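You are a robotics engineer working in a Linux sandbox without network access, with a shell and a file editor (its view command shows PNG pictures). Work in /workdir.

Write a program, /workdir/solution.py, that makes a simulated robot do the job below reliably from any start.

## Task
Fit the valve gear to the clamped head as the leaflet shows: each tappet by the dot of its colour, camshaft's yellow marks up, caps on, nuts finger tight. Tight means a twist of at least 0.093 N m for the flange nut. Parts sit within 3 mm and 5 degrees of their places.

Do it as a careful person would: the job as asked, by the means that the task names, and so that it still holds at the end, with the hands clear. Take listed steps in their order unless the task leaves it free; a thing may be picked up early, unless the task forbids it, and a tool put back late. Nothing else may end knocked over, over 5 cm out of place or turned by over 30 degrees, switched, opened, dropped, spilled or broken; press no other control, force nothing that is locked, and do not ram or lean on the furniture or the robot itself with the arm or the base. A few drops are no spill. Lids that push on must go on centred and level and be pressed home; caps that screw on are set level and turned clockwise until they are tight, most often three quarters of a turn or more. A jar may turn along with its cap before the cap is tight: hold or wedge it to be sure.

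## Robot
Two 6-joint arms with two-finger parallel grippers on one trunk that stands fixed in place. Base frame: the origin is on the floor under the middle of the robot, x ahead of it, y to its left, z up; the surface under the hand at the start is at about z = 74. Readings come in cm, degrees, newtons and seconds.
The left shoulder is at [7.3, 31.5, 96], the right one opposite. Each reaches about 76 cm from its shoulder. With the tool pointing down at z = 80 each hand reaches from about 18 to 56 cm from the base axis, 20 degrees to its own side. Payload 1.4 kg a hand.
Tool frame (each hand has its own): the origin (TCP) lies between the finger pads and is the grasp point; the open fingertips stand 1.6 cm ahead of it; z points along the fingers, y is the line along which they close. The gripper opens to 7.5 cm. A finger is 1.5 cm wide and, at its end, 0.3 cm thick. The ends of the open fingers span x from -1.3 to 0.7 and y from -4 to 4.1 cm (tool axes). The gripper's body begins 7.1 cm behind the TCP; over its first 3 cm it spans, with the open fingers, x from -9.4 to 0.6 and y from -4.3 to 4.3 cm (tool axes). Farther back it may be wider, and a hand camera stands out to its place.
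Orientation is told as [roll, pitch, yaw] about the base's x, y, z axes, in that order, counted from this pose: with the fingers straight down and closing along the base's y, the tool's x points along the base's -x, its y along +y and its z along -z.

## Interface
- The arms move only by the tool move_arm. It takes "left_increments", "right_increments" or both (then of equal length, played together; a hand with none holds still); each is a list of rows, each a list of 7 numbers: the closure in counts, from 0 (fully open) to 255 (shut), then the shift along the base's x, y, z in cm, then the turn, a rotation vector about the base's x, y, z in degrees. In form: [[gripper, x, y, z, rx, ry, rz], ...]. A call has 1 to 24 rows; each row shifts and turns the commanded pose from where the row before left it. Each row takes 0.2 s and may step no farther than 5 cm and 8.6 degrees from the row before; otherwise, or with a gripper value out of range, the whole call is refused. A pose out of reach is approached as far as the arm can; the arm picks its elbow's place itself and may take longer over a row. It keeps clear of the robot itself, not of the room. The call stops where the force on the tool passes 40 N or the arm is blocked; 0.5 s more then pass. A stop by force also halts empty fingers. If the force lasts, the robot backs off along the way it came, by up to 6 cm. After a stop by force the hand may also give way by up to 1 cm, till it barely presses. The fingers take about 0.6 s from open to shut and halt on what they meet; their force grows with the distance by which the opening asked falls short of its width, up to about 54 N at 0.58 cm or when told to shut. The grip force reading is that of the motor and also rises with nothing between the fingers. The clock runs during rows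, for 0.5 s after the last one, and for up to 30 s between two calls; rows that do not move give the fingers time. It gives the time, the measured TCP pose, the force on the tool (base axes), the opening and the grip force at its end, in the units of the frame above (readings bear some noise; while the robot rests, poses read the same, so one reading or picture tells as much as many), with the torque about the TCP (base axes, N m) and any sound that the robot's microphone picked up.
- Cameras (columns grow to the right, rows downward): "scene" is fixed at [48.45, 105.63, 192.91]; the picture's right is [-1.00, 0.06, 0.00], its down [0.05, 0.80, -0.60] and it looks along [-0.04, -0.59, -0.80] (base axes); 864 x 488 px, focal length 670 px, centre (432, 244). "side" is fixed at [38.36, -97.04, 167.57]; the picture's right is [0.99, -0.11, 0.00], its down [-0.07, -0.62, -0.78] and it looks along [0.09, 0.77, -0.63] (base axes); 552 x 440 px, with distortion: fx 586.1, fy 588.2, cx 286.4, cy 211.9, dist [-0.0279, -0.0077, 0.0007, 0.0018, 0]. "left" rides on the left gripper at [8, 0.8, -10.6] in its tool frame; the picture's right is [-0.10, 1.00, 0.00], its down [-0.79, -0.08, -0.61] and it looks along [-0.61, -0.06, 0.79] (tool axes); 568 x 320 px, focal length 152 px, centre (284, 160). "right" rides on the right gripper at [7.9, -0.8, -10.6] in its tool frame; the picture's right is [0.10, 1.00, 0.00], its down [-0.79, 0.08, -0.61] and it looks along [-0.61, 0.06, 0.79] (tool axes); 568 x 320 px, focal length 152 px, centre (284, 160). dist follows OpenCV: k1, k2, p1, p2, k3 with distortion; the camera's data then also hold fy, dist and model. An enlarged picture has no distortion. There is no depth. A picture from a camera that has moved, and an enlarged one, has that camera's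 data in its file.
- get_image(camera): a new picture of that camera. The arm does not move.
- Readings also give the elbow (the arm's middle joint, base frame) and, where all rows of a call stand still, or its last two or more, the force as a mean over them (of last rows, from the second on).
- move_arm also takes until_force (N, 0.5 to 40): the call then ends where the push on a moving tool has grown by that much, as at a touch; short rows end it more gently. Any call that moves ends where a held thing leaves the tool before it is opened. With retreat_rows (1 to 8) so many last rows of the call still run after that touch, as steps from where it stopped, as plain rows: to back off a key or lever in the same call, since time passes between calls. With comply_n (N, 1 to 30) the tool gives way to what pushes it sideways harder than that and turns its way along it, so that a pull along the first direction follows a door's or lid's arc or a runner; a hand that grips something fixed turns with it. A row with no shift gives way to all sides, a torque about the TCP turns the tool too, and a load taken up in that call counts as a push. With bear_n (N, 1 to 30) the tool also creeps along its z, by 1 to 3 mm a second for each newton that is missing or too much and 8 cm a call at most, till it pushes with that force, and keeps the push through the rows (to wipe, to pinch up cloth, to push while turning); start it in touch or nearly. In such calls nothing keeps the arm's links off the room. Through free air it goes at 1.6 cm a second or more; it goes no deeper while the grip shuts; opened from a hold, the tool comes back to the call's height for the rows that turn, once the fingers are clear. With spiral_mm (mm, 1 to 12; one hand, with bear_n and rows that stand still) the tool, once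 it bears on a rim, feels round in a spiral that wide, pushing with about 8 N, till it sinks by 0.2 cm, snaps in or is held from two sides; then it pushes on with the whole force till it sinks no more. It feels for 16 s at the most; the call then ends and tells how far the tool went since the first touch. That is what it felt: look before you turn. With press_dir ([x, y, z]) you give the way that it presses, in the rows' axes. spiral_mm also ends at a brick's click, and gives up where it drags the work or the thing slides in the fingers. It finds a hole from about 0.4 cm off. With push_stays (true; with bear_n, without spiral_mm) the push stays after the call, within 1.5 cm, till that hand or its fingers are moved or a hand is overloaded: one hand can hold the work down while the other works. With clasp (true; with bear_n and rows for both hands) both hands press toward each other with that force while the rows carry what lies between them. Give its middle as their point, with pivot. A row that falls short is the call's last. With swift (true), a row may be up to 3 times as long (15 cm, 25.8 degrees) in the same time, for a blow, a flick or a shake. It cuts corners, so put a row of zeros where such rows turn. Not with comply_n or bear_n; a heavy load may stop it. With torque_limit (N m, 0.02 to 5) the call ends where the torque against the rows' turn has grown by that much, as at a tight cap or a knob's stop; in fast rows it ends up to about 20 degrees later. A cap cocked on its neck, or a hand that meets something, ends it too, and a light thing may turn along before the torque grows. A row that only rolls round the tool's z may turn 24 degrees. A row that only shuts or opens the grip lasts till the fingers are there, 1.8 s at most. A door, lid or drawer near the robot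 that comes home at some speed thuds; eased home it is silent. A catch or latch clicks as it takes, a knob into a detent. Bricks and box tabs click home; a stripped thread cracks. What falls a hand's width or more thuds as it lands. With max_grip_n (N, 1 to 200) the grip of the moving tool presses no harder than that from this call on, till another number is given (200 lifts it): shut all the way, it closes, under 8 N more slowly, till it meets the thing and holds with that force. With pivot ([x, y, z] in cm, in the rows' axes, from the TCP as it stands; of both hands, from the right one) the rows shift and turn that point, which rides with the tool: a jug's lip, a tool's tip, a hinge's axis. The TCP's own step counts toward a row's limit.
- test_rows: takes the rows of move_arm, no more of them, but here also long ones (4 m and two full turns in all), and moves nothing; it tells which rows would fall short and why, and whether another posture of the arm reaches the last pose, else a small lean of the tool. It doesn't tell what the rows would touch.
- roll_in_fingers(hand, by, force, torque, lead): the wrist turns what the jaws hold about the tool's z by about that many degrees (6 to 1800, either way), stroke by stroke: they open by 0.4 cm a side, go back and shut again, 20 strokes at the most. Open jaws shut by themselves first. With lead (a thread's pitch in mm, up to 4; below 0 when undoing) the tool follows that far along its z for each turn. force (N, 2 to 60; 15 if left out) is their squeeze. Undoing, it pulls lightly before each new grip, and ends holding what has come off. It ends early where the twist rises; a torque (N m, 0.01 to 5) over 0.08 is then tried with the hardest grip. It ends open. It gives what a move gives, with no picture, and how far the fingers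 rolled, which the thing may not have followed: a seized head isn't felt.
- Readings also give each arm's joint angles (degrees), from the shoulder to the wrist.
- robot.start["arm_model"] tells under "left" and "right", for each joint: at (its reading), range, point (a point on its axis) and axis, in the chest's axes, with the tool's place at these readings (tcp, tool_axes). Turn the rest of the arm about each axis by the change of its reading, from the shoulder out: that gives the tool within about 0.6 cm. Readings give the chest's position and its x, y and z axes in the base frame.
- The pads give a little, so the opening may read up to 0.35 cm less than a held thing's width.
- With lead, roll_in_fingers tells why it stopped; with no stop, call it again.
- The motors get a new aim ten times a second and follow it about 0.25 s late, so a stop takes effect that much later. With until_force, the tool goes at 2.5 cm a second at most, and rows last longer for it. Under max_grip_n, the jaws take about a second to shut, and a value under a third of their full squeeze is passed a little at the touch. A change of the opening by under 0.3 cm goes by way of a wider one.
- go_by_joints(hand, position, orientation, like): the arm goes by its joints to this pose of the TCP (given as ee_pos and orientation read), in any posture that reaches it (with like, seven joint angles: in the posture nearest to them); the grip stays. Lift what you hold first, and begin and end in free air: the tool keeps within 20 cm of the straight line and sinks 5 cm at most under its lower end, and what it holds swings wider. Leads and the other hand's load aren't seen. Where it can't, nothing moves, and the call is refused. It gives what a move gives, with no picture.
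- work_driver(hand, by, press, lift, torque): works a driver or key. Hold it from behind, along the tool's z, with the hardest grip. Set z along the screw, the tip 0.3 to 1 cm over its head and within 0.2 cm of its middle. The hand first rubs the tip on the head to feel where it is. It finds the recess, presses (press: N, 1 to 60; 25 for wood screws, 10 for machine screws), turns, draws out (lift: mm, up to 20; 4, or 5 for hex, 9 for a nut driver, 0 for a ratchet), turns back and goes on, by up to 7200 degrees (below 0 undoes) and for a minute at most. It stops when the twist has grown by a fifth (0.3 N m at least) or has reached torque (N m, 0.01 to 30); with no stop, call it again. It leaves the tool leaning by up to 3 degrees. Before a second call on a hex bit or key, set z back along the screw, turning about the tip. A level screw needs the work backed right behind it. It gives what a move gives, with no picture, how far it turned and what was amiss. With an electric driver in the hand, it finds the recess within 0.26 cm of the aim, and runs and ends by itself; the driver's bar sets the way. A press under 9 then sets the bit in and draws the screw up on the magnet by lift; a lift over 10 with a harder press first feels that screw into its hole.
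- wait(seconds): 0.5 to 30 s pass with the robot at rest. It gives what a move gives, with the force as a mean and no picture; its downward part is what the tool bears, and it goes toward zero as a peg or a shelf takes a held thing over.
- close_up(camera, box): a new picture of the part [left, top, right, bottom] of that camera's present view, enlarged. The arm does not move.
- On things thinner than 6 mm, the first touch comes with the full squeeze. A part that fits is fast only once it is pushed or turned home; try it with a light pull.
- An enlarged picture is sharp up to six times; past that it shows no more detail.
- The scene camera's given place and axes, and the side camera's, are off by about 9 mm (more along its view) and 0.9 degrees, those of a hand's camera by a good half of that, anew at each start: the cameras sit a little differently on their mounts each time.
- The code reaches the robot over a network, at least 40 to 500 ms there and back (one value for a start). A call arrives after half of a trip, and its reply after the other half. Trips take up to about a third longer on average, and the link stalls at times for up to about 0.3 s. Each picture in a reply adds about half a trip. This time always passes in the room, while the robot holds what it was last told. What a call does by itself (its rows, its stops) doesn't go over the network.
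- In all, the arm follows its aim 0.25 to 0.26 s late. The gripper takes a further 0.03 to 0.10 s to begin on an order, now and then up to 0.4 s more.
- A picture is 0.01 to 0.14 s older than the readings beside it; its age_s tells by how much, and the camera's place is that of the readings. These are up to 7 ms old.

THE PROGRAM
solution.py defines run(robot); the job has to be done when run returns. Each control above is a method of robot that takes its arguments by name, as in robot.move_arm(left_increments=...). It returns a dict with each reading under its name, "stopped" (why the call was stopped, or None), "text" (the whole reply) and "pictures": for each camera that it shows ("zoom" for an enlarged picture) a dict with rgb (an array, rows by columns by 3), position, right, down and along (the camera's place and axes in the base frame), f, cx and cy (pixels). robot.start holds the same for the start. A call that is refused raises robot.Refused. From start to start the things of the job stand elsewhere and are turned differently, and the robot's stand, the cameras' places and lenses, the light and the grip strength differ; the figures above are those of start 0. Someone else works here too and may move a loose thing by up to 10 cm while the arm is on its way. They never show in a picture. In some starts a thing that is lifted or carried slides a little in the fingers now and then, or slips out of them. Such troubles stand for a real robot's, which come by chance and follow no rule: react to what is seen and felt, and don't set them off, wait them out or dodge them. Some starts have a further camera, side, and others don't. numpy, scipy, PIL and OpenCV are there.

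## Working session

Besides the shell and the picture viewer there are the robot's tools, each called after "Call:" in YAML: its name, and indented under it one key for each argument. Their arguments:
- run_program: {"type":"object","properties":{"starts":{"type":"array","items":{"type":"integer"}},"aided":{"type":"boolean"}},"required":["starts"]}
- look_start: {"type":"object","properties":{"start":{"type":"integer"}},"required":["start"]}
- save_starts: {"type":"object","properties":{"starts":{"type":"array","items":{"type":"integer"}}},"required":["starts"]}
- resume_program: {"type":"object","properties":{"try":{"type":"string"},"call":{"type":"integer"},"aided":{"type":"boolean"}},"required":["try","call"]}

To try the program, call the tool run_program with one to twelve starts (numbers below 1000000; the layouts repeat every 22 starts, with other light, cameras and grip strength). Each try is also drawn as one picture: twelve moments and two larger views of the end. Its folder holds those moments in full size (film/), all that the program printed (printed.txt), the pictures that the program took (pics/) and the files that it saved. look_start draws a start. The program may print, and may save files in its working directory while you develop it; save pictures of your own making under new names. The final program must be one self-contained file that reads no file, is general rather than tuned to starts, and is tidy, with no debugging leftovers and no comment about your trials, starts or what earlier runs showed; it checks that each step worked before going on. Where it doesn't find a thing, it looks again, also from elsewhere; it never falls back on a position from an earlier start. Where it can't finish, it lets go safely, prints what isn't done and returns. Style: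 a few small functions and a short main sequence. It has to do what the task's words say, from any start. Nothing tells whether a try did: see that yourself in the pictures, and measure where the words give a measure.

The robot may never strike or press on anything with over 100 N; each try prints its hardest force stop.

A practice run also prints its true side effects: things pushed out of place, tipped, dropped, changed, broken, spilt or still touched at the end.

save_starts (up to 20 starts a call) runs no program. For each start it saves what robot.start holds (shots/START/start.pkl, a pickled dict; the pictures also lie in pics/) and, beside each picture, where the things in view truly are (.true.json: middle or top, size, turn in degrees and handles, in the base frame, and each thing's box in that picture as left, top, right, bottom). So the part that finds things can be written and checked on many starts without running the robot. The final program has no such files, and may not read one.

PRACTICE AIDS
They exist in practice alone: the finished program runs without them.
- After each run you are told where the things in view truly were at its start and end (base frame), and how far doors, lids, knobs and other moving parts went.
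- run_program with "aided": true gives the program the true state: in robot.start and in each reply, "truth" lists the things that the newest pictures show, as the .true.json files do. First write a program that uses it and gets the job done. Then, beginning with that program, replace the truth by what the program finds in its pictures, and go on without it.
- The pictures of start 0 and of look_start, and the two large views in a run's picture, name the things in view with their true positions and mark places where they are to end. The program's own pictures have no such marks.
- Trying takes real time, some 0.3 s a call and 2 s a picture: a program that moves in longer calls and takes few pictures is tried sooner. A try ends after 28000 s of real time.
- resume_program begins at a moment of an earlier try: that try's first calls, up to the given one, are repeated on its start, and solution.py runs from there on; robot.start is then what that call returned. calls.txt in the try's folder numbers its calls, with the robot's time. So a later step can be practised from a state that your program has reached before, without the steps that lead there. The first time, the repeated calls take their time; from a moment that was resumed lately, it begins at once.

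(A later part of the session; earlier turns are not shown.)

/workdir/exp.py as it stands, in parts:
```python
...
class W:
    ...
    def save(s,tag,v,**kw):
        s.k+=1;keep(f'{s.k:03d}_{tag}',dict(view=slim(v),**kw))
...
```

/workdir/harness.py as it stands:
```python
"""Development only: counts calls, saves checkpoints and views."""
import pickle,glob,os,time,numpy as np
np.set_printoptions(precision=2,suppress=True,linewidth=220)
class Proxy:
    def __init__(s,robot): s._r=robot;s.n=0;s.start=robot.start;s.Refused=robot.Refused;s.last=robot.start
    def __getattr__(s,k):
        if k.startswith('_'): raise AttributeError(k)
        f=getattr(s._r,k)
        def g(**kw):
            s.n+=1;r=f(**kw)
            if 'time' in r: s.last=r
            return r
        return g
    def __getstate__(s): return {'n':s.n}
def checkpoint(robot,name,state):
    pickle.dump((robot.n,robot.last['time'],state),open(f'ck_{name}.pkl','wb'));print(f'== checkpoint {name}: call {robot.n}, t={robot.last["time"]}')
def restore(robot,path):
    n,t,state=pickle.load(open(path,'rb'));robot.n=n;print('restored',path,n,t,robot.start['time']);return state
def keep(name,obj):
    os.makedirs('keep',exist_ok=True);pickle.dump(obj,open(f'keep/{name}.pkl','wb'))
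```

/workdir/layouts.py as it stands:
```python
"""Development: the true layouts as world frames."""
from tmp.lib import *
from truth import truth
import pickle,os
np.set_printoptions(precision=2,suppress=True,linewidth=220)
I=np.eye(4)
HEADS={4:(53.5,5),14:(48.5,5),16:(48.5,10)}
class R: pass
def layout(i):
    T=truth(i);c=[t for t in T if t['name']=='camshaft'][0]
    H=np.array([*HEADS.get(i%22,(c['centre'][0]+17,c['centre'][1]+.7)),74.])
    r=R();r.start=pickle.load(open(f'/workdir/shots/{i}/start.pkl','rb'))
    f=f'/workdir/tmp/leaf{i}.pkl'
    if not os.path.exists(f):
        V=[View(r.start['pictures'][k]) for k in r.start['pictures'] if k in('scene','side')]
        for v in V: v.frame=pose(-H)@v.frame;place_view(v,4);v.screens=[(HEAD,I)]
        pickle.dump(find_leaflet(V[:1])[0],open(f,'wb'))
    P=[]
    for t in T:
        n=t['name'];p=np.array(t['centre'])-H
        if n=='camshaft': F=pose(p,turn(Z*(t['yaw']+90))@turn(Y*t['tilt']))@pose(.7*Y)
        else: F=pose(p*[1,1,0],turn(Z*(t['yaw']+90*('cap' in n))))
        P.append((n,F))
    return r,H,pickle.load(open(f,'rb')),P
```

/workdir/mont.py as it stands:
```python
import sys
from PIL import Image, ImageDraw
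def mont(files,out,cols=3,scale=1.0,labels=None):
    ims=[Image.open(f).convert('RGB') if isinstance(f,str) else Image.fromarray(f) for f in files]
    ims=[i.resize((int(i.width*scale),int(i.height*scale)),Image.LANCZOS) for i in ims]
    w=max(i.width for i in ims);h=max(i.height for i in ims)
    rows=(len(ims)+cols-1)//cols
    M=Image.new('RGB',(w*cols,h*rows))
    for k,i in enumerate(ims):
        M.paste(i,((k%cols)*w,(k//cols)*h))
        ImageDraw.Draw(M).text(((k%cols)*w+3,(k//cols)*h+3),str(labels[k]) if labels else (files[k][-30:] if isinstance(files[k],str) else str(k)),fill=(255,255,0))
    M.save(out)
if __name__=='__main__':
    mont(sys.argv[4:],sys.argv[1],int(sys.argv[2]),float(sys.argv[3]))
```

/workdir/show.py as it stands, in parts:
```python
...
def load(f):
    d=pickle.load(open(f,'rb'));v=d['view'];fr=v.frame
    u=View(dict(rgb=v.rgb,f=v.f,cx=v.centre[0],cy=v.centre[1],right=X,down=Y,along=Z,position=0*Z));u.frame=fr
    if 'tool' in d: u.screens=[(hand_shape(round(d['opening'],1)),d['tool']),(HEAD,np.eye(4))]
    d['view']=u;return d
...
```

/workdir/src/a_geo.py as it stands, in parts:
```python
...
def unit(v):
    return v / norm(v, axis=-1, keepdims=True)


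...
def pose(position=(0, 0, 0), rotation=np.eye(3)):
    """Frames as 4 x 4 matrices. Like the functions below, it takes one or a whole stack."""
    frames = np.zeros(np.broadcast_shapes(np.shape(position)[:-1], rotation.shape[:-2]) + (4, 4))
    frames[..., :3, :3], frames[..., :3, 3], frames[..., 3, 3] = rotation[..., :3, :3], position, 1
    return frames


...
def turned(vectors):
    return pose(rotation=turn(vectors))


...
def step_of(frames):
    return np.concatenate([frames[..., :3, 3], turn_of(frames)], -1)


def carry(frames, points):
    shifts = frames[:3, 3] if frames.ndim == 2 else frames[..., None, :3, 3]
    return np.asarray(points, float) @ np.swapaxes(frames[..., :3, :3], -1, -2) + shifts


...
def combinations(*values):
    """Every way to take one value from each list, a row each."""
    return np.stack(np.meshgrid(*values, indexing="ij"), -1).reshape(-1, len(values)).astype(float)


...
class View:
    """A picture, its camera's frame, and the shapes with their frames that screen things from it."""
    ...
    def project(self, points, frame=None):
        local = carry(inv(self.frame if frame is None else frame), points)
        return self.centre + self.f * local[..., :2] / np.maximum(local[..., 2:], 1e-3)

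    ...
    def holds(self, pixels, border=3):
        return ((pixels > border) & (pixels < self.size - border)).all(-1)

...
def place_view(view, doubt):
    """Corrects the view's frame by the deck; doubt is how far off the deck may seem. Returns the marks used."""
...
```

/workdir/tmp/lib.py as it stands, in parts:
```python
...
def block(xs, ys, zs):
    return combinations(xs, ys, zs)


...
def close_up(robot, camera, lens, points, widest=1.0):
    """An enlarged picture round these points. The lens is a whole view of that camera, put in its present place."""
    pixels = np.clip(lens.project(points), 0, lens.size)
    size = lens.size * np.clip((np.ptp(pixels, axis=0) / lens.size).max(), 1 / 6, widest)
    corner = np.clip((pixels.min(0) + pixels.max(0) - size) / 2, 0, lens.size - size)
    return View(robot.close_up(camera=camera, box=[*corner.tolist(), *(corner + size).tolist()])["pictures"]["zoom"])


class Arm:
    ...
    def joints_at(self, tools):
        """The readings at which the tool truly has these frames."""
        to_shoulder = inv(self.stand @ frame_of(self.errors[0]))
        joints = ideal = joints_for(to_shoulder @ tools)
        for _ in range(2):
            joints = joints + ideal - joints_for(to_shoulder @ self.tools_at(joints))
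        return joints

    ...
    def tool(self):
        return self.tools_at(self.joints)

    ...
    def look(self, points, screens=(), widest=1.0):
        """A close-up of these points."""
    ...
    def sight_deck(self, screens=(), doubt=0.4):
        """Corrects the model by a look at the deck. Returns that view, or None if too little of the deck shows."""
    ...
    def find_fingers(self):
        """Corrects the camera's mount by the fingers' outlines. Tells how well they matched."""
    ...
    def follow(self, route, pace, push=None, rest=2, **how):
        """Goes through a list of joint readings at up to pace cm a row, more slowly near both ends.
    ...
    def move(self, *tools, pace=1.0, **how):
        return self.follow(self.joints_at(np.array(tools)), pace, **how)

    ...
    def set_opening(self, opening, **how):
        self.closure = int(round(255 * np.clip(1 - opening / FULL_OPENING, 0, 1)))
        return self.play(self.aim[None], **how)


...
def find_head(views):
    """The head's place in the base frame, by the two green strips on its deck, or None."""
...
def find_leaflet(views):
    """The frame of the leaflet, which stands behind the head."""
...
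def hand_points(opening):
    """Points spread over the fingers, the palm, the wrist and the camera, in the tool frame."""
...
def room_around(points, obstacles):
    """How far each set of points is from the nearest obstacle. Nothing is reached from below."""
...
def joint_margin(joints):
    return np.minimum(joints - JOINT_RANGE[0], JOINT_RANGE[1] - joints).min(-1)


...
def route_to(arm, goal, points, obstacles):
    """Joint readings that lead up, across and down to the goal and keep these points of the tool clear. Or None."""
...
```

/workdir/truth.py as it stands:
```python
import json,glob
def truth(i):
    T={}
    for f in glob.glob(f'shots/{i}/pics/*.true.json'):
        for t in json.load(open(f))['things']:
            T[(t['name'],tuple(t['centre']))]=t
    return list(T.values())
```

```bash
cd /workdir && df -h . | tail -1 && python3 -c "import dev;dev.load()" && cat > tmp/rng.py <<'E'
import sys; sys.path.insert(0,'/workdir')
from layouts import *
from PIL import Image, ImageDraw
im=Image.new('RGB',(1300,700),'white');d=ImageDraw.Draw(im)
px=lambda p:(650-p[1]*9,400-p[0]*9)
A=[]
for i in range(22):
    r,H,L,P=layout(i)
    print(i,H[:2],step_of(L)[[0,1,5]],list(r.start['pictures']),np.round(r.start['pictures']['scene']['position']-H),np.round(r.start['left_ee_pos']),np.round(r.start['right_ee_pos']))
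    a,b=carry(L,[[0,-20.7,0],[0,20.7,0]]);d.line([px(a),px(b)],fill='grey')
    for n,F in P:
        x,y=px(F[:3,3]);c='blue' if 'tap' in n else 'red' if 'cap' in n else 'orange' if 'nut' in n else 'green'
        d.ellipse([x-4,y-4,x+4,y+4],fill=c);A.append(F[:2,3])
d.rectangle([px((7.3,21)),px((-7.3,-21))],outline='black')
for x in range(-30,41,10): d.line([px((x,70)),px((x,-70))],fill=(220,220,220));d.text(px((x,70)),str(x),fill='black')
for y in range(-70,71,10): d.line([px((-30,y)),px((40,y))],fill=(220,220,220));d.text(px((-30,y)),str(y),fill='black')
print(np.min(A,0),np.max(A,0));im.save('tmp/m.png')
E
python3 tmp/rng.py
```

```text
/dev/vda        252G  2.2G   79G   3% /
0 [53.5 15. ] [22.94 -3.74 15.54] ['scene', 'right', 'left', 'side'] [ -5.  91. 119.] [ 20.  52. 102.] [ 40. -30.  88.]
1 [43.5  0. ] [17.69 12.67  2.34] ['scene', 'right', 'left', 'side'] [ 35. -50.  94.] [ 27.  45. 102.] [ 25. -10. 102.]
2 [38.5  0. ] [21.05 10.18 -9.25] ['scene', 'right', 'left', 'side'] [-88. -91. 155.] [ 30.  14. 102.] [ 30. -15. 102.]
3 [ 43.5 -25. ] [17.14  6.06 -3.36] ['scene', 'right', 'left', 'side'] [41. 46. 98.] [ 31.  30. 102.] [ 31. -44. 102.]
4 [53.5  5. ] [17.65 -0.02  0.47] ['scene', 'right', 'left', 'side'] [ 35. -75. 122.] [ 29.  17. 102.] [ 29. -42. 102.]
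5 [43.5  5. ] [ 19.48   3.92 -17.55] ['scene', 'right', 'left', 'side'] [ 41. -41. 101.] [ 32.  23. 102.] [ 27.  -6. 102.]
6 [53.5  0. ] [19.87  3.21 12.18] ['scene', 'right', 'left', 'side'] [-20. -62.  93.] [ 24.  49. 102.] [ 26.  -9. 102.]
7 [53.5  5. ] [17.59 -8.47 -1.48] ['scene', 'right', 'left', 'side'] [ 20. -82.  70.] [ 28.  19. 102.] [ 28. -44. 102.]
8 [48.5  0. ] [13.08 10.9   1.77] ['scene', 'right', 'left', 'side'] [-92.  91. 147.] [ 29.  16. 102.] [ 26.  -8. 102.]
9 [43.5  0. ] [21.62 -5.09  2.61] ['scene', 'right', 'left', 'side'] [ 17.  -2. 120.] [ 26.  46. 102.] [ 25. -11. 102.]
10 [58.5  0. ] [16.83 -8.07  6.52] ['scene', 'right', 'left', 'side'] [-33.   8. 119.] [ 29.  17. 102.] [ 26. -46. 102.]
11 [ 48.5 -20. ] [ 12.34   0.86 -11.14] ['scene', 'right', 'left', 'side'] [-45.  -4. 112.] [ 31.  30. 102.] [ 32. -30. 102.]
12 [48.5  0. ] [ 14.44   7.9  -14.96] ['scene', 'right', 'left', 'side'] [  3. -78.  70.] [ 25.  10. 102.] [ 30. -15. 102.]
13 [48.5 10. ] [19.22 -9.22  2.57] ['scene', 'right', 'left', 'side'] [-61. -85. 110.] [ 28.  19. 102.] [ 40. -30.  88.]
14 [48.5  5. ] [12.23  9.01 -8.25] ['scene', 'right', 'left', 'side'] [ 27. -81.  70.] [ 29.  18. 102.] [ 27.  -6. 102.]
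15 [53.5  5. ] [20.52  2.94 18.54] ['scene', 'right', 'left', 'side'] [ -7. -62.  97.] [ 29.  16. 102.] [ 28. -44. 102.]
16 [48.5 10. ] [21.31  2.42  7.08] ['scene', 'right', 'left', 'side'] [ 37.  31. 100.] [ 28.  19. 102.] [ 28. -44. 102.]
17 [43.5 10. ] [ 20.93   2.55 -11.52] ['scene', 'right', 'left', 'side'] [19. 78. 75.] [ 33.  28. 102.] [ 40. -30.  88.]
18 [ 48.5 -20. ] [ 22.49   0.66 -17.06] ['scene', 'right', 'left', 'side'] [-55. -57.  86.] [ 31.  30. 102.] [ 29. -30. 102.]
19 [48.5 20. ] [16.47 -4.68 -6.33] ['scene', 'right', 'left', 'side'] [ 39. -78. 116.] [ 28.  28. 102.] [ 27.  -5. 102.]
20 [43.5  5. ] [ 12.3  -11.4   -3.09] ['scene', 'right', 'left', 'side'] [ 24. -78.  72.] [ 31.  24. 102.] [ 27.  -7. 102.]
21 [53.5 15. ] [20.41  8.26 13.81] ['scene', 'right', 'left', 'side'] [-18. -85. 118.] [ 30.  26. 102.] [ 40. -30.  88.]
[-25.13 -52.5 ] [25.9 48.9]
```

View /workdir/tmp/m.png

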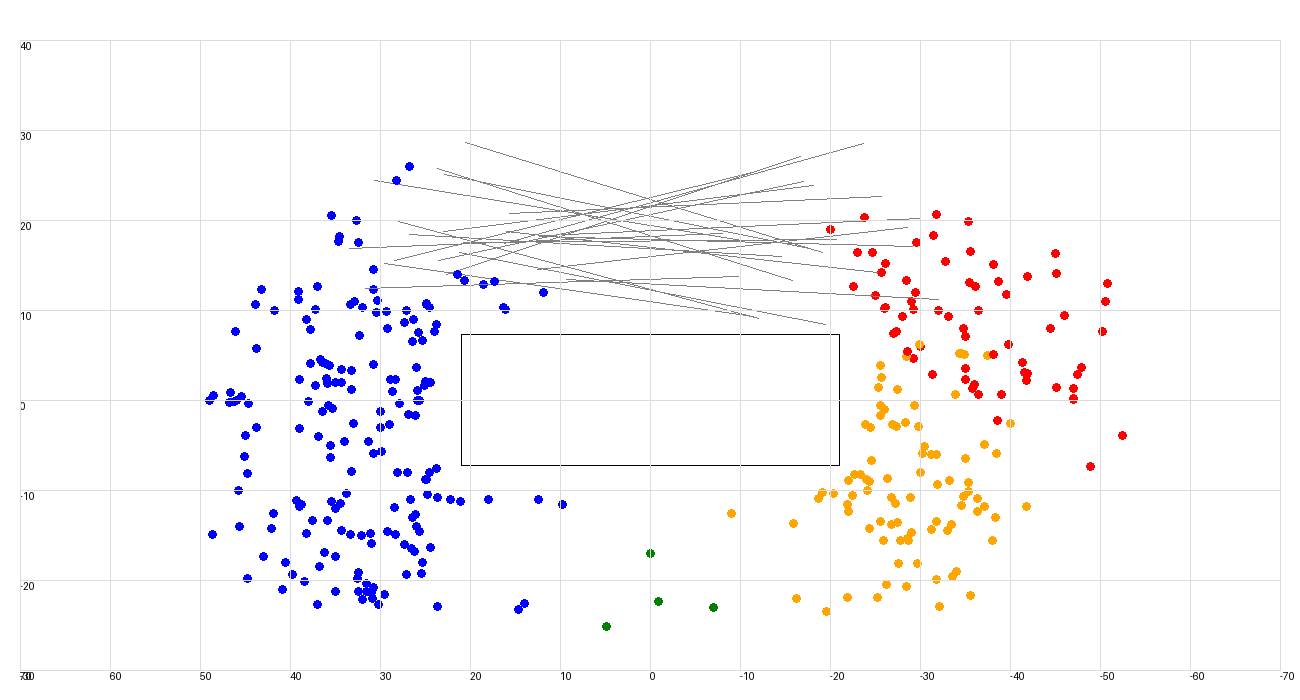

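```bash
cd /workdir && cat > solution.py <<'E'
import sys; sys.path.insert(0,'/workdir')
from tmp.lib import *
from harness import *
I=np.eye(4)
TILES=combinations((-14,14),(-48,-24,0,24,48),[0])
def slim(v):
    import copy
    u=copy.copy(v);u.rgb=v.rgb.astype(np.uint8);u.shades=None;u.screens=None;return u
def vantage(arm,target,swing,height):
    x,y,_=target-arm.stand[:3,3]
    tools=turned((np.degrees(np.arctan2(y,x))+swing)*Z)@turned(-np.outer((5,10,0,15,20,25,30,-10,35,40,-20),Y))@DOWN
    rays=tools[:,:3,:3]@unit(Z-0.25*X);eyes=(tools@arm.mount)[:,:3,3]
    tools[:,:3,3]=target-eyes-rays*((target[2]-height-eyes[:,2])/rays[:,2])[:,None]
    able=joint_margin(arm.joints_at(tools))>4
    return tools[able]
def run(robot):
    robot=Proxy(robot);t0=time.time();k=[0]
    def save(tag,v,**kw): k[0]+=1;keep(f'{k[0]:03d}_{tag}',dict(view=slim(v),**kw))
    H=find_head([View(p) for p in robot.start['pictures'].values()]);print('head',H)
    arms=[Arm(robot,s,H) for s in('left','right')]
    fixed=[(HEAD,I),(REST,pose(-17*X)),(TRUNK,pose(-H)),(LEAFLET,pose(10*X))]
    def travel(a,T):
        r=route_to(a,T,hand_points(round(a.opening,1)),fixed)
        if r is None: print('no route',T[:3,3]);return False
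        if not a.follow(r,4,rest=3): print('STOP',a.stopped)
        return True
    park=lambda a:travel(a,pose(np.array([24,52 if a.side=='left' else -52,100])-H)@DOWN)
    for a in arms:
        a.move(pose(a.tool[:3,3]*[1,1,0]+27*Z,a.tool),pace=4);park(a)
        print('fingers',round(a.find_fingers(),2));a.set_opening(7.5)
    leaf=[]
    box=block((8,45),(-33,33),(0,27))
    for name in ('scene','side'):
        if name not in robot.start['pictures']: continue
        lens=View(robot.start['pictures'][name]);lens.frame=pose(-H)@lens.frame
        v=close_up(robot,name,lens,block((-10,10),(-24,24),[DECK]));v.frame=lens.frame
        ok=place_view(v,4);print(name,ok and len(ok[0]),step_of(inv(lens.frame)@v.frame));lens.frame=v.frame;save(name+'_deck',v)
        v=close_up(robot,name,lens,box);v.frame=lens.frame;v.screens=[(HEAD,I)];leaf.append(v);save(name+'_leaf',v)
        for t in TILES:
            if lens.holds(lens.project(t),-20):
                v=close_up(robot,name,lens,t+block((-15,15),(-14,14),(0,2)));v.frame=lens.frame;save(name+'_tile',v,tile=t)
    for a in arms:
        sg=1 if a.side=='left' else -1;d=6
        for y,sw,z in((8,0,25),(12,-35,22),(12,35,22),(0,0,21),(16,-70,20)):
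            T=vantage(a,np.array([0,y*sg,DECK]),sw*sg,z)
            if not len(T): print('skip');continue
            travel(a,T[0]);b=a.tool;v=a.sight_deck([(HEAD,I)],d);print(a.side,v is not None,step_of(inv(b)@a.tool))
            if v is not None: d=max(d/2.5,.6)
            if z==21 or z==25:
                v=a.look(box,[(HEAD,I)]);save(a.side+'_leaf',v,tool=a.tool,opening=a.opening)
                if z==21: leaf.append(v)
        park(a)
    F,m=find_leaflet(leaf);print('leaflet',step_of(F),m);fixed[-1]=(LEAFLET,F);keep('leaflet',(F,H))
    for a,b in (arms,arms[::-1]):
        for t in TILES[np.lexsort(TILES.T[:2])]:
            if t[1]*(1 if a.side=='left' else -1)<0: continue
            T=vantage(a,t,0,27)
            T=[x for x in T if room_around(carry(x,hand_points(7.5))[None],fixed)[0]>2.4]
            if not len(T): print('skip',a.side,t);continue
            if travel(a,T[0]): save(a.side+'_tile',a.look(t+block((-15,15),(-14,14),(0,2))),tile=t,tool=a.tool,opening=a.opening)
        park(a)
    print('real %.0f cpu %.0f sim %.0f calls %d'%(time.time()-t0,time.process_time(),robot.last['time'],robot.n))
E
```

```text
(no output)
```

Call:
run_program:
  starts: [0,3,4,7,10,14,16,18]

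```text
start 0: the program ran to its end; ended at 112 s after 93 calls; force stops 0; side effects: none; picture: runs/027_start0/film.png
truly, at the start (base frame, cm): camshaft middle [36.5, 14.3, 77.9], turned -90.0 degrees; silver tappet middle [42.5, 37.2, 75.3], turned -37.0 degrees; black tappet middle [37.6, 45.9, 75.3], turned 142.0 degrees; black tappet middle [57.1, 41.0, 75.3], turned -111.0 degrees; silver tappet middle [39.4, 60.6, 75.3], turned 156.0 degrees; silver tappet middle [60.7, 47.3, 75.3], turned -120.0 degrees; black tappet middle [52.9, 50.7, 75.3], turned -57.0 degrees; black tappet middle [63.4, 56.7, 75.3], turned -175.0 degrees; silver tappet middle [66.3, 33.5, 75.3], turned 94.0 degrees; camshaft cap middle [58.1, -14.3, 75.0], turned -135.0 degrees; camshaft cap middle [56.6, -26.6, 75.0], turned -51.0 degrees; camshaft cap middle [67.2, -26.9, 75.0], turned 100.0 degrees; flange nut middle [31.6, -6.9, 74.7], turned -83.0 degrees; flange nut middle [50.6, -14.8, 74.7], turned -23.0 degrees; flange nut middle [39.9, -12.5, 74.7], turned 158.0 degrees; flange nut middle [41.8, -19.6, 74.7], turned 83.0 degrees
truly, at the end (base frame, cm): camshaft middle [36.5, 14.3, 77.9], turned -90.0 degrees; silver tappet middle [42.5, 37.2, 75.3], turned -37.0 degrees; black tappet middle [37.6, 45.9, 75.3], turned 142.0 degrees; black tappet middle [57.1, 41.0, 75.3], turned -111.0 degrees; silver tappet middle [39.4, 60.6, 75.3], turned 156.0 degrees; silver tappet middle [60.7, 47.3, 75.3], turned -120.0 degrees; black tappet middle [52.9, 50.7, 75.3], turned -57.0 degrees; black tappet middle [63.4, 56.7, 75.3], turned -175.0 degrees; silver tappet middle [66.3, 33.5, 75.3], turned 94.0 degrees; camshaft cap middle [58.1, -14.3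, 75.0], turned -135.0 degrees; camshaft cap middle [56.6, -26.6, 75.0], turned -51.0 degrees; camshaft cap middle [67.2, -26.9, 75.0], turned 100.0 degrees; flange nut middle [31.6, -6.9, 74.7], turned -83.0 degrees; flange nut middle [50.6, -14.8, 74.7], turned -23.0 degrees; flange nut middle [39.9, -12.5, 74.7], turned 158.0 degrees; flange nut middle [41.8, -19.6, 74.7], turned 83.0 degrees
head [53.11 12.25 74.  ]
fingers 0.94
fingers 0.88
scene 17 [-0.02 -2.16  2.68 -0.14 -0.1   0.06]
side 16 [-0.13  2.46 -1.54  0.11  0.16 -0.02]
left True [ 0.24 -2.29  0.21  2.5   3.87 -2.31]
left True [-0.03 -0.21 -0.02  0.01 -0.18  0.16]
left True [ 0.28 -0.08 -0.    0.18  0.02  0.12]
left True [ 0.2   0.25  0.28 -0.02  0.46 -0.  ]
left True [-0.04 -0.07 -0.05 -0.11  0.06  0.09]
right True [ 1.2  -1.54 -1.41  0.08 -2.71 -4.06]
right True [ 0.11  0.05  0.05  0.11 -0.07 -0.15]
right True [ 0.1   0.03  0.17  0.15 -0.01 -0.12]
right True [ 0.08  0.03  0.04  0.14  0.02 -0.27]
skip
leaflet [22.94 -3.41  0.    0.   -0.   16.21] 0.6918401493333725
real 82 cpu 6 sim 112 calls 93

start 3: the program ran to its end; ended at 124 s after 94 calls; force stops 0; side effects: none; picture: runs/027_start3/film.png
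truly, at the start (base frame, cm): camshaft middle [26.5, -25.7, 77.9], turned -90.0 degrees; silver tappet middle [20.2, -10.4, 75.3], turned 142.0 degrees; black tappet middle [28.6, 8.3, 75.3], turned -95.0 degrees; black tappet middle [43.4, 0.8, 75.3], turned -85.0 degrees; silver tappet middle [22.2, 9.9, 75.3], turned 74.0 degrees; silver tappet middle [46.9, 9.3, 75.3], turned -174.0 degrees; black tappet middle [35.4, -0.5, 75.3], turned -87.0 degrees; black tappet middle [51.4, 4.2, 75.3], turned 81.0 degrees; silver tappet middle [53.8, -8.7, 75.3], turned 177.0 degrees; camshaft cap middle [62.5, -45.1, 75.0], turned -109.0 degrees; camshaft cap middle [53.4, -57.0, 75.0], turned -102.0 degrees; camshaft cap middle [47.1, -72.9, 75.0], turned 152.0 degrees; flange nut middle [41.8, -50.6, 74.7], turned -66.0 degrees; flange nut middle [34.8, -51.4, 74.7], turned -89.0 degrees; flange nut middle [38.6, -62.2, 74.7], turned -129.0 degrees; flange nut middle [32.8, -59.8, 74.7], turned 156.0 degrees
truly, at the end (base frame, cm): camshaft middle [26.5, -25.7, 77.9], turned -90.0 degrees; silver tappet middle [20.2, -10.4, 75.3], turned 142.0 degrees; black tappet middle [28.6, 8.3, 75.3], turned -95.0 degrees; black tappet middle [43.4, 0.8, 75.3], turned -85.0 degrees; silver tappet middle [22.2, 9.9, 75.3], turned 74.0 degrees; silver tappet middle [46.9, 9.3, 75.3], turned -174.0 degrees; black tappet middle [35.4, -0.5, 75.3], turned -87.0 degrees; black tappet middle [51.4, 4.2, 75.3], turned 81.0 degrees; silver tappet middle [53.8, -8.7, 75.3], turned 177.0 degrees; camshaft cap middle [62.5, -45.1, 75.0], turned -109.0 degrees; camshaft cap middle [53.4, -57.0, 75.0], turned -102.0 degrees; camshaft cap middle [47.1, -72.9, 75.0], turned 152.0 degrees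; flange nut middle [41.8, -50.6, 74.7], turned -66.0 degrees; flange nut middle [34.8, -51.4, 74.7], turned -89.0 degrees; flange nut middle [38.6, -62.2, 74.7], turned -129.0 degrees; flange nut middle [32.8, -59.8, 74.7], turned 156.0 degrees
head [ 44.36 -26.61  74.  ]
fingers 0.89
fingers 0.9
scene 18 [-1.1   0.44 -1.49  0.23  0.68  0.32]
side 13 [-0.29 -1.21  0.53 -0.38  0.16 -0.09]
left False [-0.04 -0.05  0.    0.03 -0.14 -0.01]
left False [-0.04 -0.03 -0.01  0.01 -0.1  -0.08]
left False [ 0.    0.   -0.02 -0.05 -0.07 -0.05]
left False [ 0.   -0.01  0.03 -0.02 -0.04 -0.04]
skip
right True [-0.99 -1.64 -0.12 -0.26 -1.1  -2.82]
right True [-0.09  0.17  0.01  0.    0.07 -0.3 ]
right True [ 0.15  0.11 -0.03 -0.08 -0.1  -0.02]
right True [ 0.01 -0.15  0.2   0.17  0.27  0.19]
right True [-0.01  0.09 -0.03  0.05  0.06 -0.27]
leaflet [17.25  6.87  0.    0.   -0.   -3.46] 0.6510299314278308
real 91 cpu 6 sim 124 calls 94

start 4: the program ran to its end; ended at 147 s after 94 calls; force stops 0; side effects: none; picture: runs/027_start4/film.png
truly, at the start (base frame, cm): camshaft middle [28.3, 9.1, 76.0], turned -96.0 degrees; silver tappet middle [33.1, 36.5, 75.3], turned -20.0 degrees; black tappet middle [43.4, 50.7, 75.3], turned 46.0 degrees; black tappet middle [52.2, 35.0, 75.3], turned -90.0 degrees; silver tappet middle [50.4, 48.7, 75.3], turned -114.0 degrees; silver tappet middle [52.2, 41.4, 75.3], turned -90.0 degrees; black tappet middle [45.6, 38.2, 75.3], turned 117.0 degrees; black tappet middle [57.6, 42.7, 75.3], turned -67.0 degrees; silver tappet middle [63.2, 35.4, 75.3], turned 170.0 degrees; camshaft cap middle [63.6, -24.3, 75.0], turned 133.0 degrees; camshaft cap middle [57.0, -30.0, 75.0], turned -94.0 degrees; camshaft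 cap middle [53.6, -42.1, 75.0], turned -179.0 degrees; flange nut middle [43.2, -14.2, 74.7], turned -110.0 degrees; flange nut middle [50.5, -19.5, 74.7], turned 97.0 degrees; flange nut middle [39.7, -28.5, 74.7], turned 165.0 degrees; flange nut middle [47.0, -30.0, 74.7], turned -63.0 degrees
truly, at the end (base frame, cm): camshaft middle [28.3, 9.1, 76.0], turned -96.0 degrees; silver tappet middle [33.1, 36.5, 75.3], turned -20.0 degrees; black tappet middle [43.4, 50.7, 75.3], turned 46.0 degrees; black tappet middle [52.2, 35.0, 75.3], turned -90.0 degrees; silver tappet middle [50.4, 48.7, 75.3], turned -114.0 degrees; silver tappet middle [52.2, 41.4, 75.3], turned -90.0 degrees; black tappet middle [45.6, 38.2, 75.3], turned 117.0 degrees; black tappet middle [57.6, 42.7, 75.3], turned -67.0 degrees; silver tappet middle [63.2, 35.4, 75.3], turned 170.0 degrees; camshaft cap middle [63.6, -24.3, 75.0], turned 133.0 degrees; camshaft cap middle [57.0, -30.0, 75.0], turned -94.0 degrees; camshaft cap middle [53.6, -42.1, 75.0], turned -179.0 degrees; flange nut middle [43.2, -14.2, 74.7], turned -110.0 degrees; flange nut middle [50.5, -19.5, 74.7], turned 97.0 degrees; flange nut middle [39.7, -28.5, 74.7], turned 165.0 degrees; flange nut middle [47.0, -30.0, 74.7], turned -63.0 degrees
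head [52.25  5.   74.  ]
fingers 0.95
fingers 0.95
scene 16 [-1.15 -1.09  0.48 -0.08 -0.29 -0.2 ]
side 8 [ 0.66  0.7  -0.61 -0.06 -0.4  -0.17]
left True [ 0.97 -0.57 -0.54 -0.82 -1.87  2.64]
left True [-0.02 -0.2   0.02  0.16 -0.01  0.15]
left True [ 0.06  0.01  0.03  0.01 -0.02 -0.06]
left True [ 0.18  0.07  0.06 -0.11  0.12 -0.01]
left True [ 0.09 -0.08  0.01  0.22  0.06  0.07]
right True [ 1.63 -0.12 -0.16  0.27  3.11  1.85]
right True [-0.1   0.17  0.01 -0.28  0.12 -0.07]
right True [ 0.08 -0.06  0.11  0.   -0.    0.14]
right True [ 0.14 -0.2   0.09  0.19  0.18 -0.02]
right True [ 0.15  0.01  0.03 -0.3  -0.   -0.  ]
leaflet [17.75 -0.28  0.   -0.   -0.   -0.26] 0.7026788726660866
real 97 cpu 7 sim 146 calls 94

start 7: the program ran to its end; ended at 118 s after 94 calls; force stops 0; side effects: none; picture: runs/027_start7/film.png
truly, at the start (base frame, cm): camshaft middle [36.5, 4.3, 77.9], turned -90.0 degrees; silver tappet middle [32.2, 37.4, 75.3], turned -98.0 degrees; black tappet middle [40.8, 31.1, 75.3], turned -87.0 degrees; black tappet middle [65.4, 16.8, 75.3], turned 53.0 degrees; silver tappet middle [34.1, 44.7, 75.3], turned -89.0 degrees; silver tappet middle [53.1, 49.6, 75.3], turned -121.0 degrees; black tappet middle [41.4, 40.0, 75.3], turned -121.0 degrees; black tappet middle [71.7, 39.5, 75.3], turned -157.0 degrees; silver tappet middle [64.2, 29.8, 75.3], turned -13.0 degrees; camshaft cap middle [61.1, -22.4, 75.0], turned -56.0 degrees; camshaft cap middle [66.7, -33.7, 75.0], turned -24.0 degrees; camshaft cap middle [56.3, -42.5, 75.0], turned 142.0 degrees; flange nut middle [41.9, -16.9, 74.7], turned 18.0 degrees; flange nut middle [37.9, -22.8, 74.7], turned -90.0 degrees; flange nut middle [45.4, -25.0,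 74.7], turned -132.0 degrees; flange nut middle [54.7, -22.5, 74.7], turned -58.0 degrees
truly, at the end (base frame, cm): camshaft middle [36.5, 4.3, 77.9], turned -90.0 degrees; silver tappet middle [32.2, 37.4, 75.3], turned -98.0 degrees; black tappet middle [40.8, 31.1, 75.3], turned -87.0 degrees; black tappet middle [65.4, 16.8, 75.3], turned 53.0 degrees; silver tappet middle [34.1, 44.7, 75.3], turned -89.0 degrees; silver tappet middle [53.1, 49.6, 75.3], turned -121.0 degrees; black tappet middle [41.4, 40.0, 75.3], turned -121.0 degrees; black tappet middle [71.7, 39.5, 75.3], turned -157.0 degrees; silver tappet middle [64.2, 29.8, 75.3], turned -13.0 degrees; camshaft cap middle [61.1, -22.4, 75.0], turned -56.0 degrees; camshaft cap middle [66.7, -33.7, 75.0], turned -24.0 degrees; camshaft cap middle [56.3, -42.5, 75.0], turned 142.0 degrees; flange nut middle [41.9, -16.9, 74.7], turned 18.0 degrees; flange nut middle [37.9, -22.8, 74.7], turned -90.0 degrees; flange nut middle [45.4, -25.0, 74.7], turned -132.0 degrees; flange nut middle [54.7, -22.5, 74.7], turned -58.0 degrees
head [52.6   3.98 74.  ]
fingers 0.96
fingers 0.95
scene 16 [-1.34  0.08 -2.45 -0.31  0.58 -0.07]
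side 17 [ 1.01 -0.21  1.12 -0.32  0.55 -0.34]
left True [ 0.47 -1.23 -0.32 -0.79 -0.33 -0.84]
left True [-0.16 -0.11  0.02  0.09 -0.15  0.06]
left True [ 0.06 -0.01  0.06  0.11 -0.01 -0.24]
left True [ 0.13  0.1   0.08 -0.22  0.11 -0.  ]
left True [ 0.03 -0.02 -0.06  0.01  0.09  0.06]
right True [ 1.49 -0.75 -0.53 -1.84  0.08 -0.4 ]
right True [-0.12  0.11 -0.04 -0.21 -0.25 -0.1 ]
right True [ 0.08  0.01  0.09  0.35  0.01 -0.13]
right True [ 0.03 -0.14  0.08  0.25 -0.   -0.18]
right True [-0.01  0.05 -0.04 -0.17 -0.13 -0.  ]
leaflet [17.68 -8.18  0.    0.   -0.   -1.6 ] 0.765497103612698
real 90 cpu 6 sim 118 calls 94

start 10: the program ran to its end; ended at 118 s after 90 calls; force stops 0; side effects: none; picture: runs/027_start10/film.png
truly, at the start (base frame, cm): camshaft middle [41.5, -0.7, 77.9], turned -90.0 degrees; silver tappet middle [35.9, 13.9, 75.3], turned 128.0 degrees; black tappet middle [38.7, 32.5, 75.3], turned 177.0 degrees; black tappet middle [55.8, 29.0, 75.3], turned -69.0 degrees; silver tappet middle [50.3, 44.7, 75.3], turned -166.0 degrees; silver tappet middle [43.7, 31.1, 75.3], turned -177.0 degrees; black tappet middle [39.2, 25.4, 75.3], turned -95.0 degrees; black tappet middle [70.6, 39.1, 75.3], turned -67.0 degrees; silver tappet middle [66.9, 23.7, 75.3], turned 139.0 degrees; camshaft cap middle [67.8, -28.1, 75.0], turned -21.0 degrees; camshaft cap middle [72.6, -45.2, 75.0], turned 19.0 degrees; camshaft cap middle [54.6, -52.5, 75.0], turned -84.0 degrees; flange nut middle [43.8, -29.1, 74.7], turned 88.0 degrees; flange nut middle [40.3, -29.7, 74.7], turned -170.0 degrees; flange nut middle [55.8, -26.9, 74.7], turned -34.0 degrees; flange nut middle [45.5, -38.4, 74.7], turned -62.0 degrees
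truly, at the end (base frame, cm): camshaft middle [41.5, -0.7, 77.9], turned -90.0 degrees; silver tappet middle [35.9, 13.9, 75.3], turned 128.0 degrees; black tappet middle [38.7, 32.5, 75.3], turned 177.0 degrees; black tappet middle [55.8, 29.0, 75.3], turned -69.0 degrees; silver tappet middle [50.3, 44.7, 75.3], turned -166.0 degrees; silver tappet middle [43.7, 31.1, 75.3], turned -177.0 degrees; black tappet middle [39.2, 25.4, 75.3], turned -95.0 degrees; black tappet middle [70.6, 39.1, 75.3], turned -67.0 degrees; silver tappet middle [66.9, 23.7, 75.3], turned 139.0 degrees; camshaft cap middle [67.8, -28.1, 75.0], turned -21.0 degrees; camshaft cap middle [72.6, -45.2, 75.0], turned 19.0 degrees; camshaft cap middle [54.6, -52.5, 75.0], turned -84.0 degrees; flange nut middle [43.8, -29.1, 74.7], turned 88.0 degrees; flange nut middle [40.3, -29.7, 74.7], turned -170.0 degrees; flange nut middle [55.8, -26.9, 74.7], turned -34.0 degrees; flange nut middle [45.5, -38.4, 74.7], turned -62.0 degrees
head [57.74  0.36 74.  ]
fingers 0.95
fingers 0.96
scene 20 [-0.54  1.21 -1.37 -0.15  0.16  1.11]
side 14 [-0.62  0.12  0.78 -0.04 -0.03  0.29]
left True [ 0.62 -0.19 -0.92  0.38 -2.85  1.37]
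left True [-0.04 -0.16 -0.04 -0.07 -0.22 -0.03]
left True [ 0.14 -0.09  0.04 -0.11 -0.04 -0.02]
left True [ 0.09  0.11  0.02 -0.27  0.13 -0.1 ]
skip
right True [ 0.6   0.38 -0.3  -0.63  0.49 -0.1 ]
right True [-0.02  0.12 -0.03  0.09 -0.27 -0.2 ]
right True [ 0.18 -0.01  0.06 -0.07  0.09 -0.04]
right True [ 0.2  -0.11  0.04  0.21  0.16  0.08]
skip
leaflet [16.89 -8.07  0.    0.   -0.    6.74] 0.6701812194993092
real 85 cpu 6 sim 118 calls 90

start 14: the program ran to its end; ended at 122 s after 94 calls; force stops 0; side effects: none; picture: runs/027_start14/film.png
truly, at the start (base frame, cm): camshaft middle [26.1, 4.7, 76.0], turned 89.0 degrees; silver tappet middle [27.7, 35.7, 75.3], turned 104.0 degrees; black tappet middle [33.7, 43.2, 75.3], turned -27.0 degrees; black tappet middle [46.8, 31.1, 75.3], turned 60.0 degrees; silver tappet middle [44.4, 41.8, 75.3], turned -44.0 degrees; silver tappet middle [50.5, 40.0, 75.3], turned -128.0 degrees; black tappet middle [37.5, 17.4, 75.3], turned 10.0 degrees; black tappet middle [59.1, 38.3, 75.3], turned -128.0 degrees; silver tappet middle [57.1, 32.3, 75.3], turned 121.0 degrees; camshaft cap middle [51.3, -26.4, 75.0], turned -118.0 degrees; camshaft cap middle [69.1, -26.8, 75.0], turned 55.0 degrees; camshaft cap middle [57.9, -41.1, 75.0], turned -12.0 degrees; flange nut middle [28.0, -21.3, 74.7], turned 122.0 degrees; flange nut middle [45.8, -18.9, 74.7], turned 32.0 degrees; flange nut middle [39.5, -19.4, 74.7], turned -100.0 degrees; flange nut middle [34.2, -19.4, 74.7], turned -34.0 degrees
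truly, at the end (base frame, cm): camshaft middle [26.1, 4.7, 76.0], turned 89.0 degrees; silver tappet middle [27.7, 35.7, 75.3], turned 104.0 degrees; black tappet middle [33.7, 43.2, 75.3], turned -27.0 degrees; black tappet middle [46.8, 31.1, 75.3], turned 60.0 degrees; silver tappet middle [44.4, 41.8, 75.3], turned -44.0 degrees; silver tappet middle [50.5, 40.0, 75.3], turned -128.0 degrees; black tappet middle [37.5, 17.4, 75.3], turned 10.0 degrees; black tappet middle [59.1, 38.3, 75.3], turned -128.0 degrees; silver tappet middle [57.1, 32.3, 75.3], turned 121.0 degrees; camshaft cap middle [51.3, -26.4, 75.0], turned -118.0 degrees; camshaft cap middle [69.1, -26.8, 75.0], turned 55.0 degrees; camshaft cap middle [57.9, -41.1, 75.0], turned -12.0 degrees; flange nut middle [28.0, -21.3, 74.7], turned 122.0 degrees; flange nut middle [45.8, -18.9, 74.7], turned 32.0 degrees; flange nut middle [39.5, -19.4, 74.7], turned -100.0 degrees; flange nut middle [34.2, -19.4, 74.7], turned -34.0 degrees
head [47.34  5.17 74.  ]
fingers 0.97
fingers 0.94
scene 16 [-0.78  0.71  1.6  -0.57  0.18  0.02]
side 13 [ 0.79  0.45 -0.77  0.06  0.11  0.18]
left True [ 1.15 -0.36 -0.38 -0.51 -1.29 -1.5 ]
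left True [-0.07 -0.08  0.02  0.36 -0.07  0.11]
left True [ 0.06 -0.15  0.03 -0.03 -0.26  0.06]
left True [ 0.17  0.2   0.27 -0.22  0.22 -0.06]
left True [-0.07 -0.07  0.03  0.11 -0.19  0.1 ]
right True [ 0.98  0.4  -0.13  0.9   1.1  -1.51]
right True [-0.15  0.2   0.01 -0.32 -0.06 -0.15]
right True [ 0.03  0.04 -0.    0.08 -0.19  0.07]
right True [ 0.07 -0.13  0.17  0.11  0.25 -0.2 ]
right True [-0.11  0.07 -0.02 -0.17  0.01 -0.19]
leaflet [12.46  0.84  0.    0.   -0.   -7.67] 0.5453346156222276
real 93 cpu 6 sim 122 calls 94

start 16: the program ran to its end; ended at 157 s after 94 calls; force stops 0; side effects: none; picture: runs/027_start16/film.png
truly, at the start (base frame, cm): camshaft middle [25.4, 2.2, 76.0], turned -96.0 degrees; silver tappet middle [33.5, 42.1, 75.3], turned 113.0 degrees; black tappet middle [28.3, 48.4, 75.3], turned 12.0 degrees; black tappet middle [49.6, 35.8, 75.3], turned 159.0 degrees; silver tappet middle [32.1, 34.4, 75.3], turned -60.0 degrees; silver tappet middle [59.7, 49.1, 75.3], turned -121.0 degrees; black tappet middle [38.0, 34.7, 75.3], turned -4.0 degrees; black tappet middle [59.4, 42.8, 75.3], turned -17.0 degrees; silver tappet middle [61.7, 27.3, 75.3], turned 156.0 degrees; camshaft cap middle [61.1, -12.6, 75.0], turned -67.0 degrees; camshaft cap middle [56.5, -24.8, 75.0], turned -134.0 degrees; camshaft cap middle [59.5, -40.6, 75.0], turned 99.0 degrees; flange nut middle [35.0, -15.6, 74.7], turned 128.0 degrees; flange nut middle [53.3, -18.5, 74.7], turned 36.0 degrees; flange nut middle [36.7, -31.8, 74.7], turned 114.0 degrees; flange nut middle [45.9, -30.0, 74.7], turned 144.0 degrees
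truly, at the end (base frame, cm): camshaft middle [25.4, 2.2, 76.0], turned -96.0 degrees; silver tappet middle [33.5, 42.1, 75.3], turned 113.0 degrees; black tappet middle [28.3, 48.4, 75.3], turned 12.0 degrees; black tappet middle [49.6, 35.8, 75.3], turned 159.0 degrees; silver tappet middle [32.1, 34.4, 75.3], turned -60.0 degrees; silver tappet middle [59.7, 49.1, 75.3], turned -121.0 degrees; black tappet middle [38.0, 34.7, 75.3], turned -4.0 degrees; black tappet middle [59.4, 42.8, 75.3], turned -17.0 degrees; silver tappet middle [61.7, 27.3, 75.3], turned 156.0 degrees; camshaft cap middle [61.1, -12.6, 75.0], turned -67.0 degrees; camshaft cap middle [56.5, -24.8, 75.0], turned -134.0 degrees; camshaft cap middle [59.5, -40.6, 75.0], turned 99.0 degrees; flange nut middle [35.0, -15.6, 74.7], turned 128.0 degrees; flange nut middle [53.3, -18.5, 74.7], turned 36.0 degrees; flange nut middle [36.7, -31.8, 74.7], turned 114.0 degrees; flange nut middle [45.9, -30.0, 74.7], turned 144.0 degrees
head [48.81  9.5  74.  ]
fingers 0.96
fingers 0.9
scene 19 [-0.23 -0.39  1.13  0.6   0.25 -0.57]
side 16 [ 0.08  0.64  0.37  0.83 -0.22  0.54]
left True [-0.36 -0.47 -0.18  1.02 -1.16 -1.44]
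left True [-0.11 -0.05  0.02  0.13 -0.09  0.12]
left True [ 0.   -0.15  0.04  0.23 -0.11  0.07]
left True [ 0.13  0.16  0.29 -0.24  0.2  -0.02]
left True [-0.1  -0.08  0.02  0.01 -0.09  0.1 ]
right True [-0.06 -0.47 -0.08  1.61 -0.43  1.12]
right True [-0.04  0.03 -0.04  0.24  0.24 -0.22]
right True [-0.14  0.04  0.06 -0.16 -0.08  0.17]
right True [ 0.14 -0.16  0.09  0.22  0.26 -0.14]
right True [-0.05 -0.15  0.01 -0.18  0.17 -0.05]
leaflet [21.4   2.48  0.    0.   -0.    7.26] 0.6668026194151266
real 100 cpu 7 sim 156 calls 94

start 18: the program ran to its end; ended at 116 s after 94 calls; force stops 0; side effects: none; picture: runs/027_start18/film.png
truly, at the start (base frame, cm): camshaft middle [31.5, -20.7, 77.9], turned -90.0 degrees; silver tappet middle [37.4, -2.1, 75.3], turned 124.0 degrees; black tappet middle [26.5, 10.8, 75.3], turned 84.0 degrees; black tappet middle [48.5, 5.6, 75.3], turned -10.0 degrees; silver tappet middle [32.4, 7.3, 75.3], turned -64.0 degrees; silver tappet middle [56.3, 17.7, 75.3], turned 61.0 degrees; black tappet middle [42.6, 10.7, 75.3], turned 32.0 degrees; black tappet middle [74.4, 6.7, 75.3], turned 109.0 degrees; silver tappet middle [57.5, 6.3, 75.3], turned 125.0 degrees; camshaft cap middle [60.5, -49.5, 75.0], turned -22.0 degrees; camshaft cap middle [49.1, -56.5, 75.0], turned -33.0 degrees; camshaft cap middle [49.8, -67.1, 75.0], turned -156.0 degrees; flange nut middle [47.5, -46.0, 74.7], turned 155.0 degrees; flange nut middle [40.2, -43.4, 74.7], turned -53.0 degrees; flange nut middle [42.6, -50.3, 74.7], turned -75.0 degrees; flange nut middle [37.6, -56.4, 74.7], turned 107.0 degrees
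truly, at the end (base frame, cm): camshaft middle [31.5, -20.7, 77.9], turned -90.0 degrees; silver tappet middle [37.4, -2.1, 75.3], turned 124.0 degrees; black tappet middle [26.5, 10.8, 75.3], turned 84.0 degrees; black tappet middle [48.5, 5.6, 75.3], turned -10.0 degrees; silver tappet middle [32.4, 7.3, 75.3], turned -64.0 degrees; silver tappet middle [56.3, 17.7, 75.3], turned 61.0 degrees; black tappet middle [42.6, 10.7, 75.3], turned 32.0 degrees; black tappet middle [74.4, 6.7, 75.3], turned 109.0 degrees; silver tappet middle [57.5, 6.3, 75.3], turned 125.0 degrees; camshaft cap middle [60.5, -49.5, 75.0], turned -22.0 degrees; camshaft cap middle [49.1, -56.5, 75.0], turned -33.0 degrees; camshaft cap middle [49.8, -67.1, 75.0], turned -156.0 degrees; flange nut middle [47.5, -46.0, 74.7], turned 155.0 degrees; flange nut middle [40.2, -43.4, 74.7], turned -53.0 degrees; flange nut middle [42.6, -50.3, 74.7], turned -75.0 degrees; flange nut middle [37.6, -56.4, 74.7], turned 107.0 degrees
head [ 48.57 -21.5   74.  ]
fingers 0.86
fingers 0.93
scene 7 [-0.55  0.15  0.99  0.39 -0.15 -0.62]
side 16 [-0.19  0.98 -1.1   0.07  0.03  0.32]
left True [-1.56 -1.63  0.23 -1.55 -2.68  4.34]
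left True [-0.09 -0.19 -0.01 -0.01 -0.25  0.06]
left True [ 0.04 -0.08  0.01  0.16  0.03  0.07]
left True [ 0.16  0.09 -0.03 -0.05  0.19 -0.02]
skip
right True [-0.05 -1.59 -0.13  1.24 -0.32  1.88]
right True [-0.07  0.13  0.02 -0.04  0.1  -0.19]
right True [ 0.04  0.15 -0.   -0.02  0.01 -0.07]
right True [ 0.22 -0.12  0.2   0.18  0.33  0.2 ]
right True [-0.    0.02  0.05  0.02 -0.07 -0.1 ]
leaflet [ 22.28   0.44   0.    -0.    -0.   -17.57] 0.5433046684633327
real 87 cpu 6 sim 116 calls 94
```

```bash
cd /workdir && for s in 0 3 4 7 10 14 16 18; do echo $s $(stat -c %y runs/027_start$s/keep/001* | cut -c12-19) $(stat -c %y runs/027_start$s/printed.txt | cut -c12-19); done; ls runs/027_start3/keep runs/027_start3/pics | head -120 | tr '\n' ' '
```

```text
0 19:25:05 19:26:14
3 19:24:41 19:26:00
4 19:25:05 19:26:26
7 19:24:40 19:25:58
10 19:25:06 19:26:17
14 19:24:42 19:26:01
16 19:25:05 19:26:30
18 19:24:41 19:25:58
runs/027_start3/keep: 001_scene_deck.pkl 002_scene_leaf.pkl 003_scene_tile.pkl 004_scene_tile.pkl 005_scene_tile.pkl 006_scene_tile.pkl 007_scene_tile.pkl 008_scene_tile.pkl 009_scene_tile.pkl 010_scene_tile.pkl 011_scene_tile.pkl 012_side_deck.pkl 013_side_leaf.pkl 014_side_tile.pkl 015_side_tile.pkl 016_side_tile.pkl 017_side_tile.pkl 018_side_tile.pkl 019_side_tile.pkl 020_side_tile.pkl 021_side_tile.pkl 022_side_tile.pkl 023_side_tile.pkl 024_left_leaf.pkl 025_left_leaf.pkl 026_right_leaf.pkl 027_right_leaf.pkl 028_left_tile.pkl 029_left_tile.pkl 030_left_tile.pkl 031_left_tile.pkl 032_left_tile.pkl 033_left_tile.pkl 034_right_tile.pkl 035_right_tile.pkl 036_right_tile.pkl 037_right_tile.pkl 038_right_tile.pkl 039_right_tile.pkl leaflet.pkl  runs/027_start3/pics: 000_left.json 000_left.png 000_right.json 000_right.png 000_scene.json 000_scene.png 000_side.json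 000_side.png 005_zoom.json 005_zoom.png 007_zoom.json 007_zoom.png 009_zoom.json 009_zoom.png 015_zoom.json 015_zoom.png 017_zoom.json 017_zoom.png 020_zoom.json 020_zoom.png 022_zoom.json 022_zoom.png 023_zoom.json 023_zoom.png 024_zoom.json 024_zoom.png 025_zoom.json 025_zoom.png 026_zoom.json 026_zoom.png 027_zoom.json 027_zoom.png 028_zoom.json 028_zoom.png 029_zoom.json 029_zoom.png 030_zoom.json 030_zoom.png 031_zoom.json 031_zoom.png 032_zoom.json 032_zoom.png 033_zoom.json 033_zoom.png 034_zoom.json 034_zoom.png 035_zoom.json 035_zoom.png 036_zoom.json 036_zoom.png 037_zoom.json 037_zoom.png 039_zoom.json 039_zoom.png 040_zoom.json 040_zoom.png 041_zoom.json 041_zoom.png 042_zoom.json 042_zoom.png 043_zoom.json 043_zoom.png 044_zoom.json 044_zoom.png 045_zoom.json 045_zoom.png 049_zoom.json 049_zoom.png 050_zoom.json 050_zoom.png 052_zoom.json 052_zoom.png 055_zoom.json 055_zoom.png 057_zoom.json 057_zoom.png 058_zoom.json 
```

```bash
cd /workdir && python3 mont.py tmp/m.png 2 1.2 runs/027_start3/pics/04{9,5}_zoom.png runs/027_start3/pics/05{0,2,5,7}_zoom.png && cat > tmp/tiles.py <<'E'
import sys; sys.path.insert(0,'/workdir')
import pickle,glob
from tmp.lib import *
from mont import mont
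fs=sorted(glob.glob(f'/workdir/runs/{sys.argv[1]}/keep/*{sys.argv[2]}*'))
ims=[cv2.resize(pickle.load(open(f,'rb'))['view'].rgb,(480,290),interpolation=cv2.INTER_AREA) for f in fs]
mont(ims,sys.argv[3],4,1,[f.split('/')[-1] for f in fs])
E
python3 tmp/tiles.py 027_start7 't_tile' tmp/m2.png
```

```text
(no output)
```

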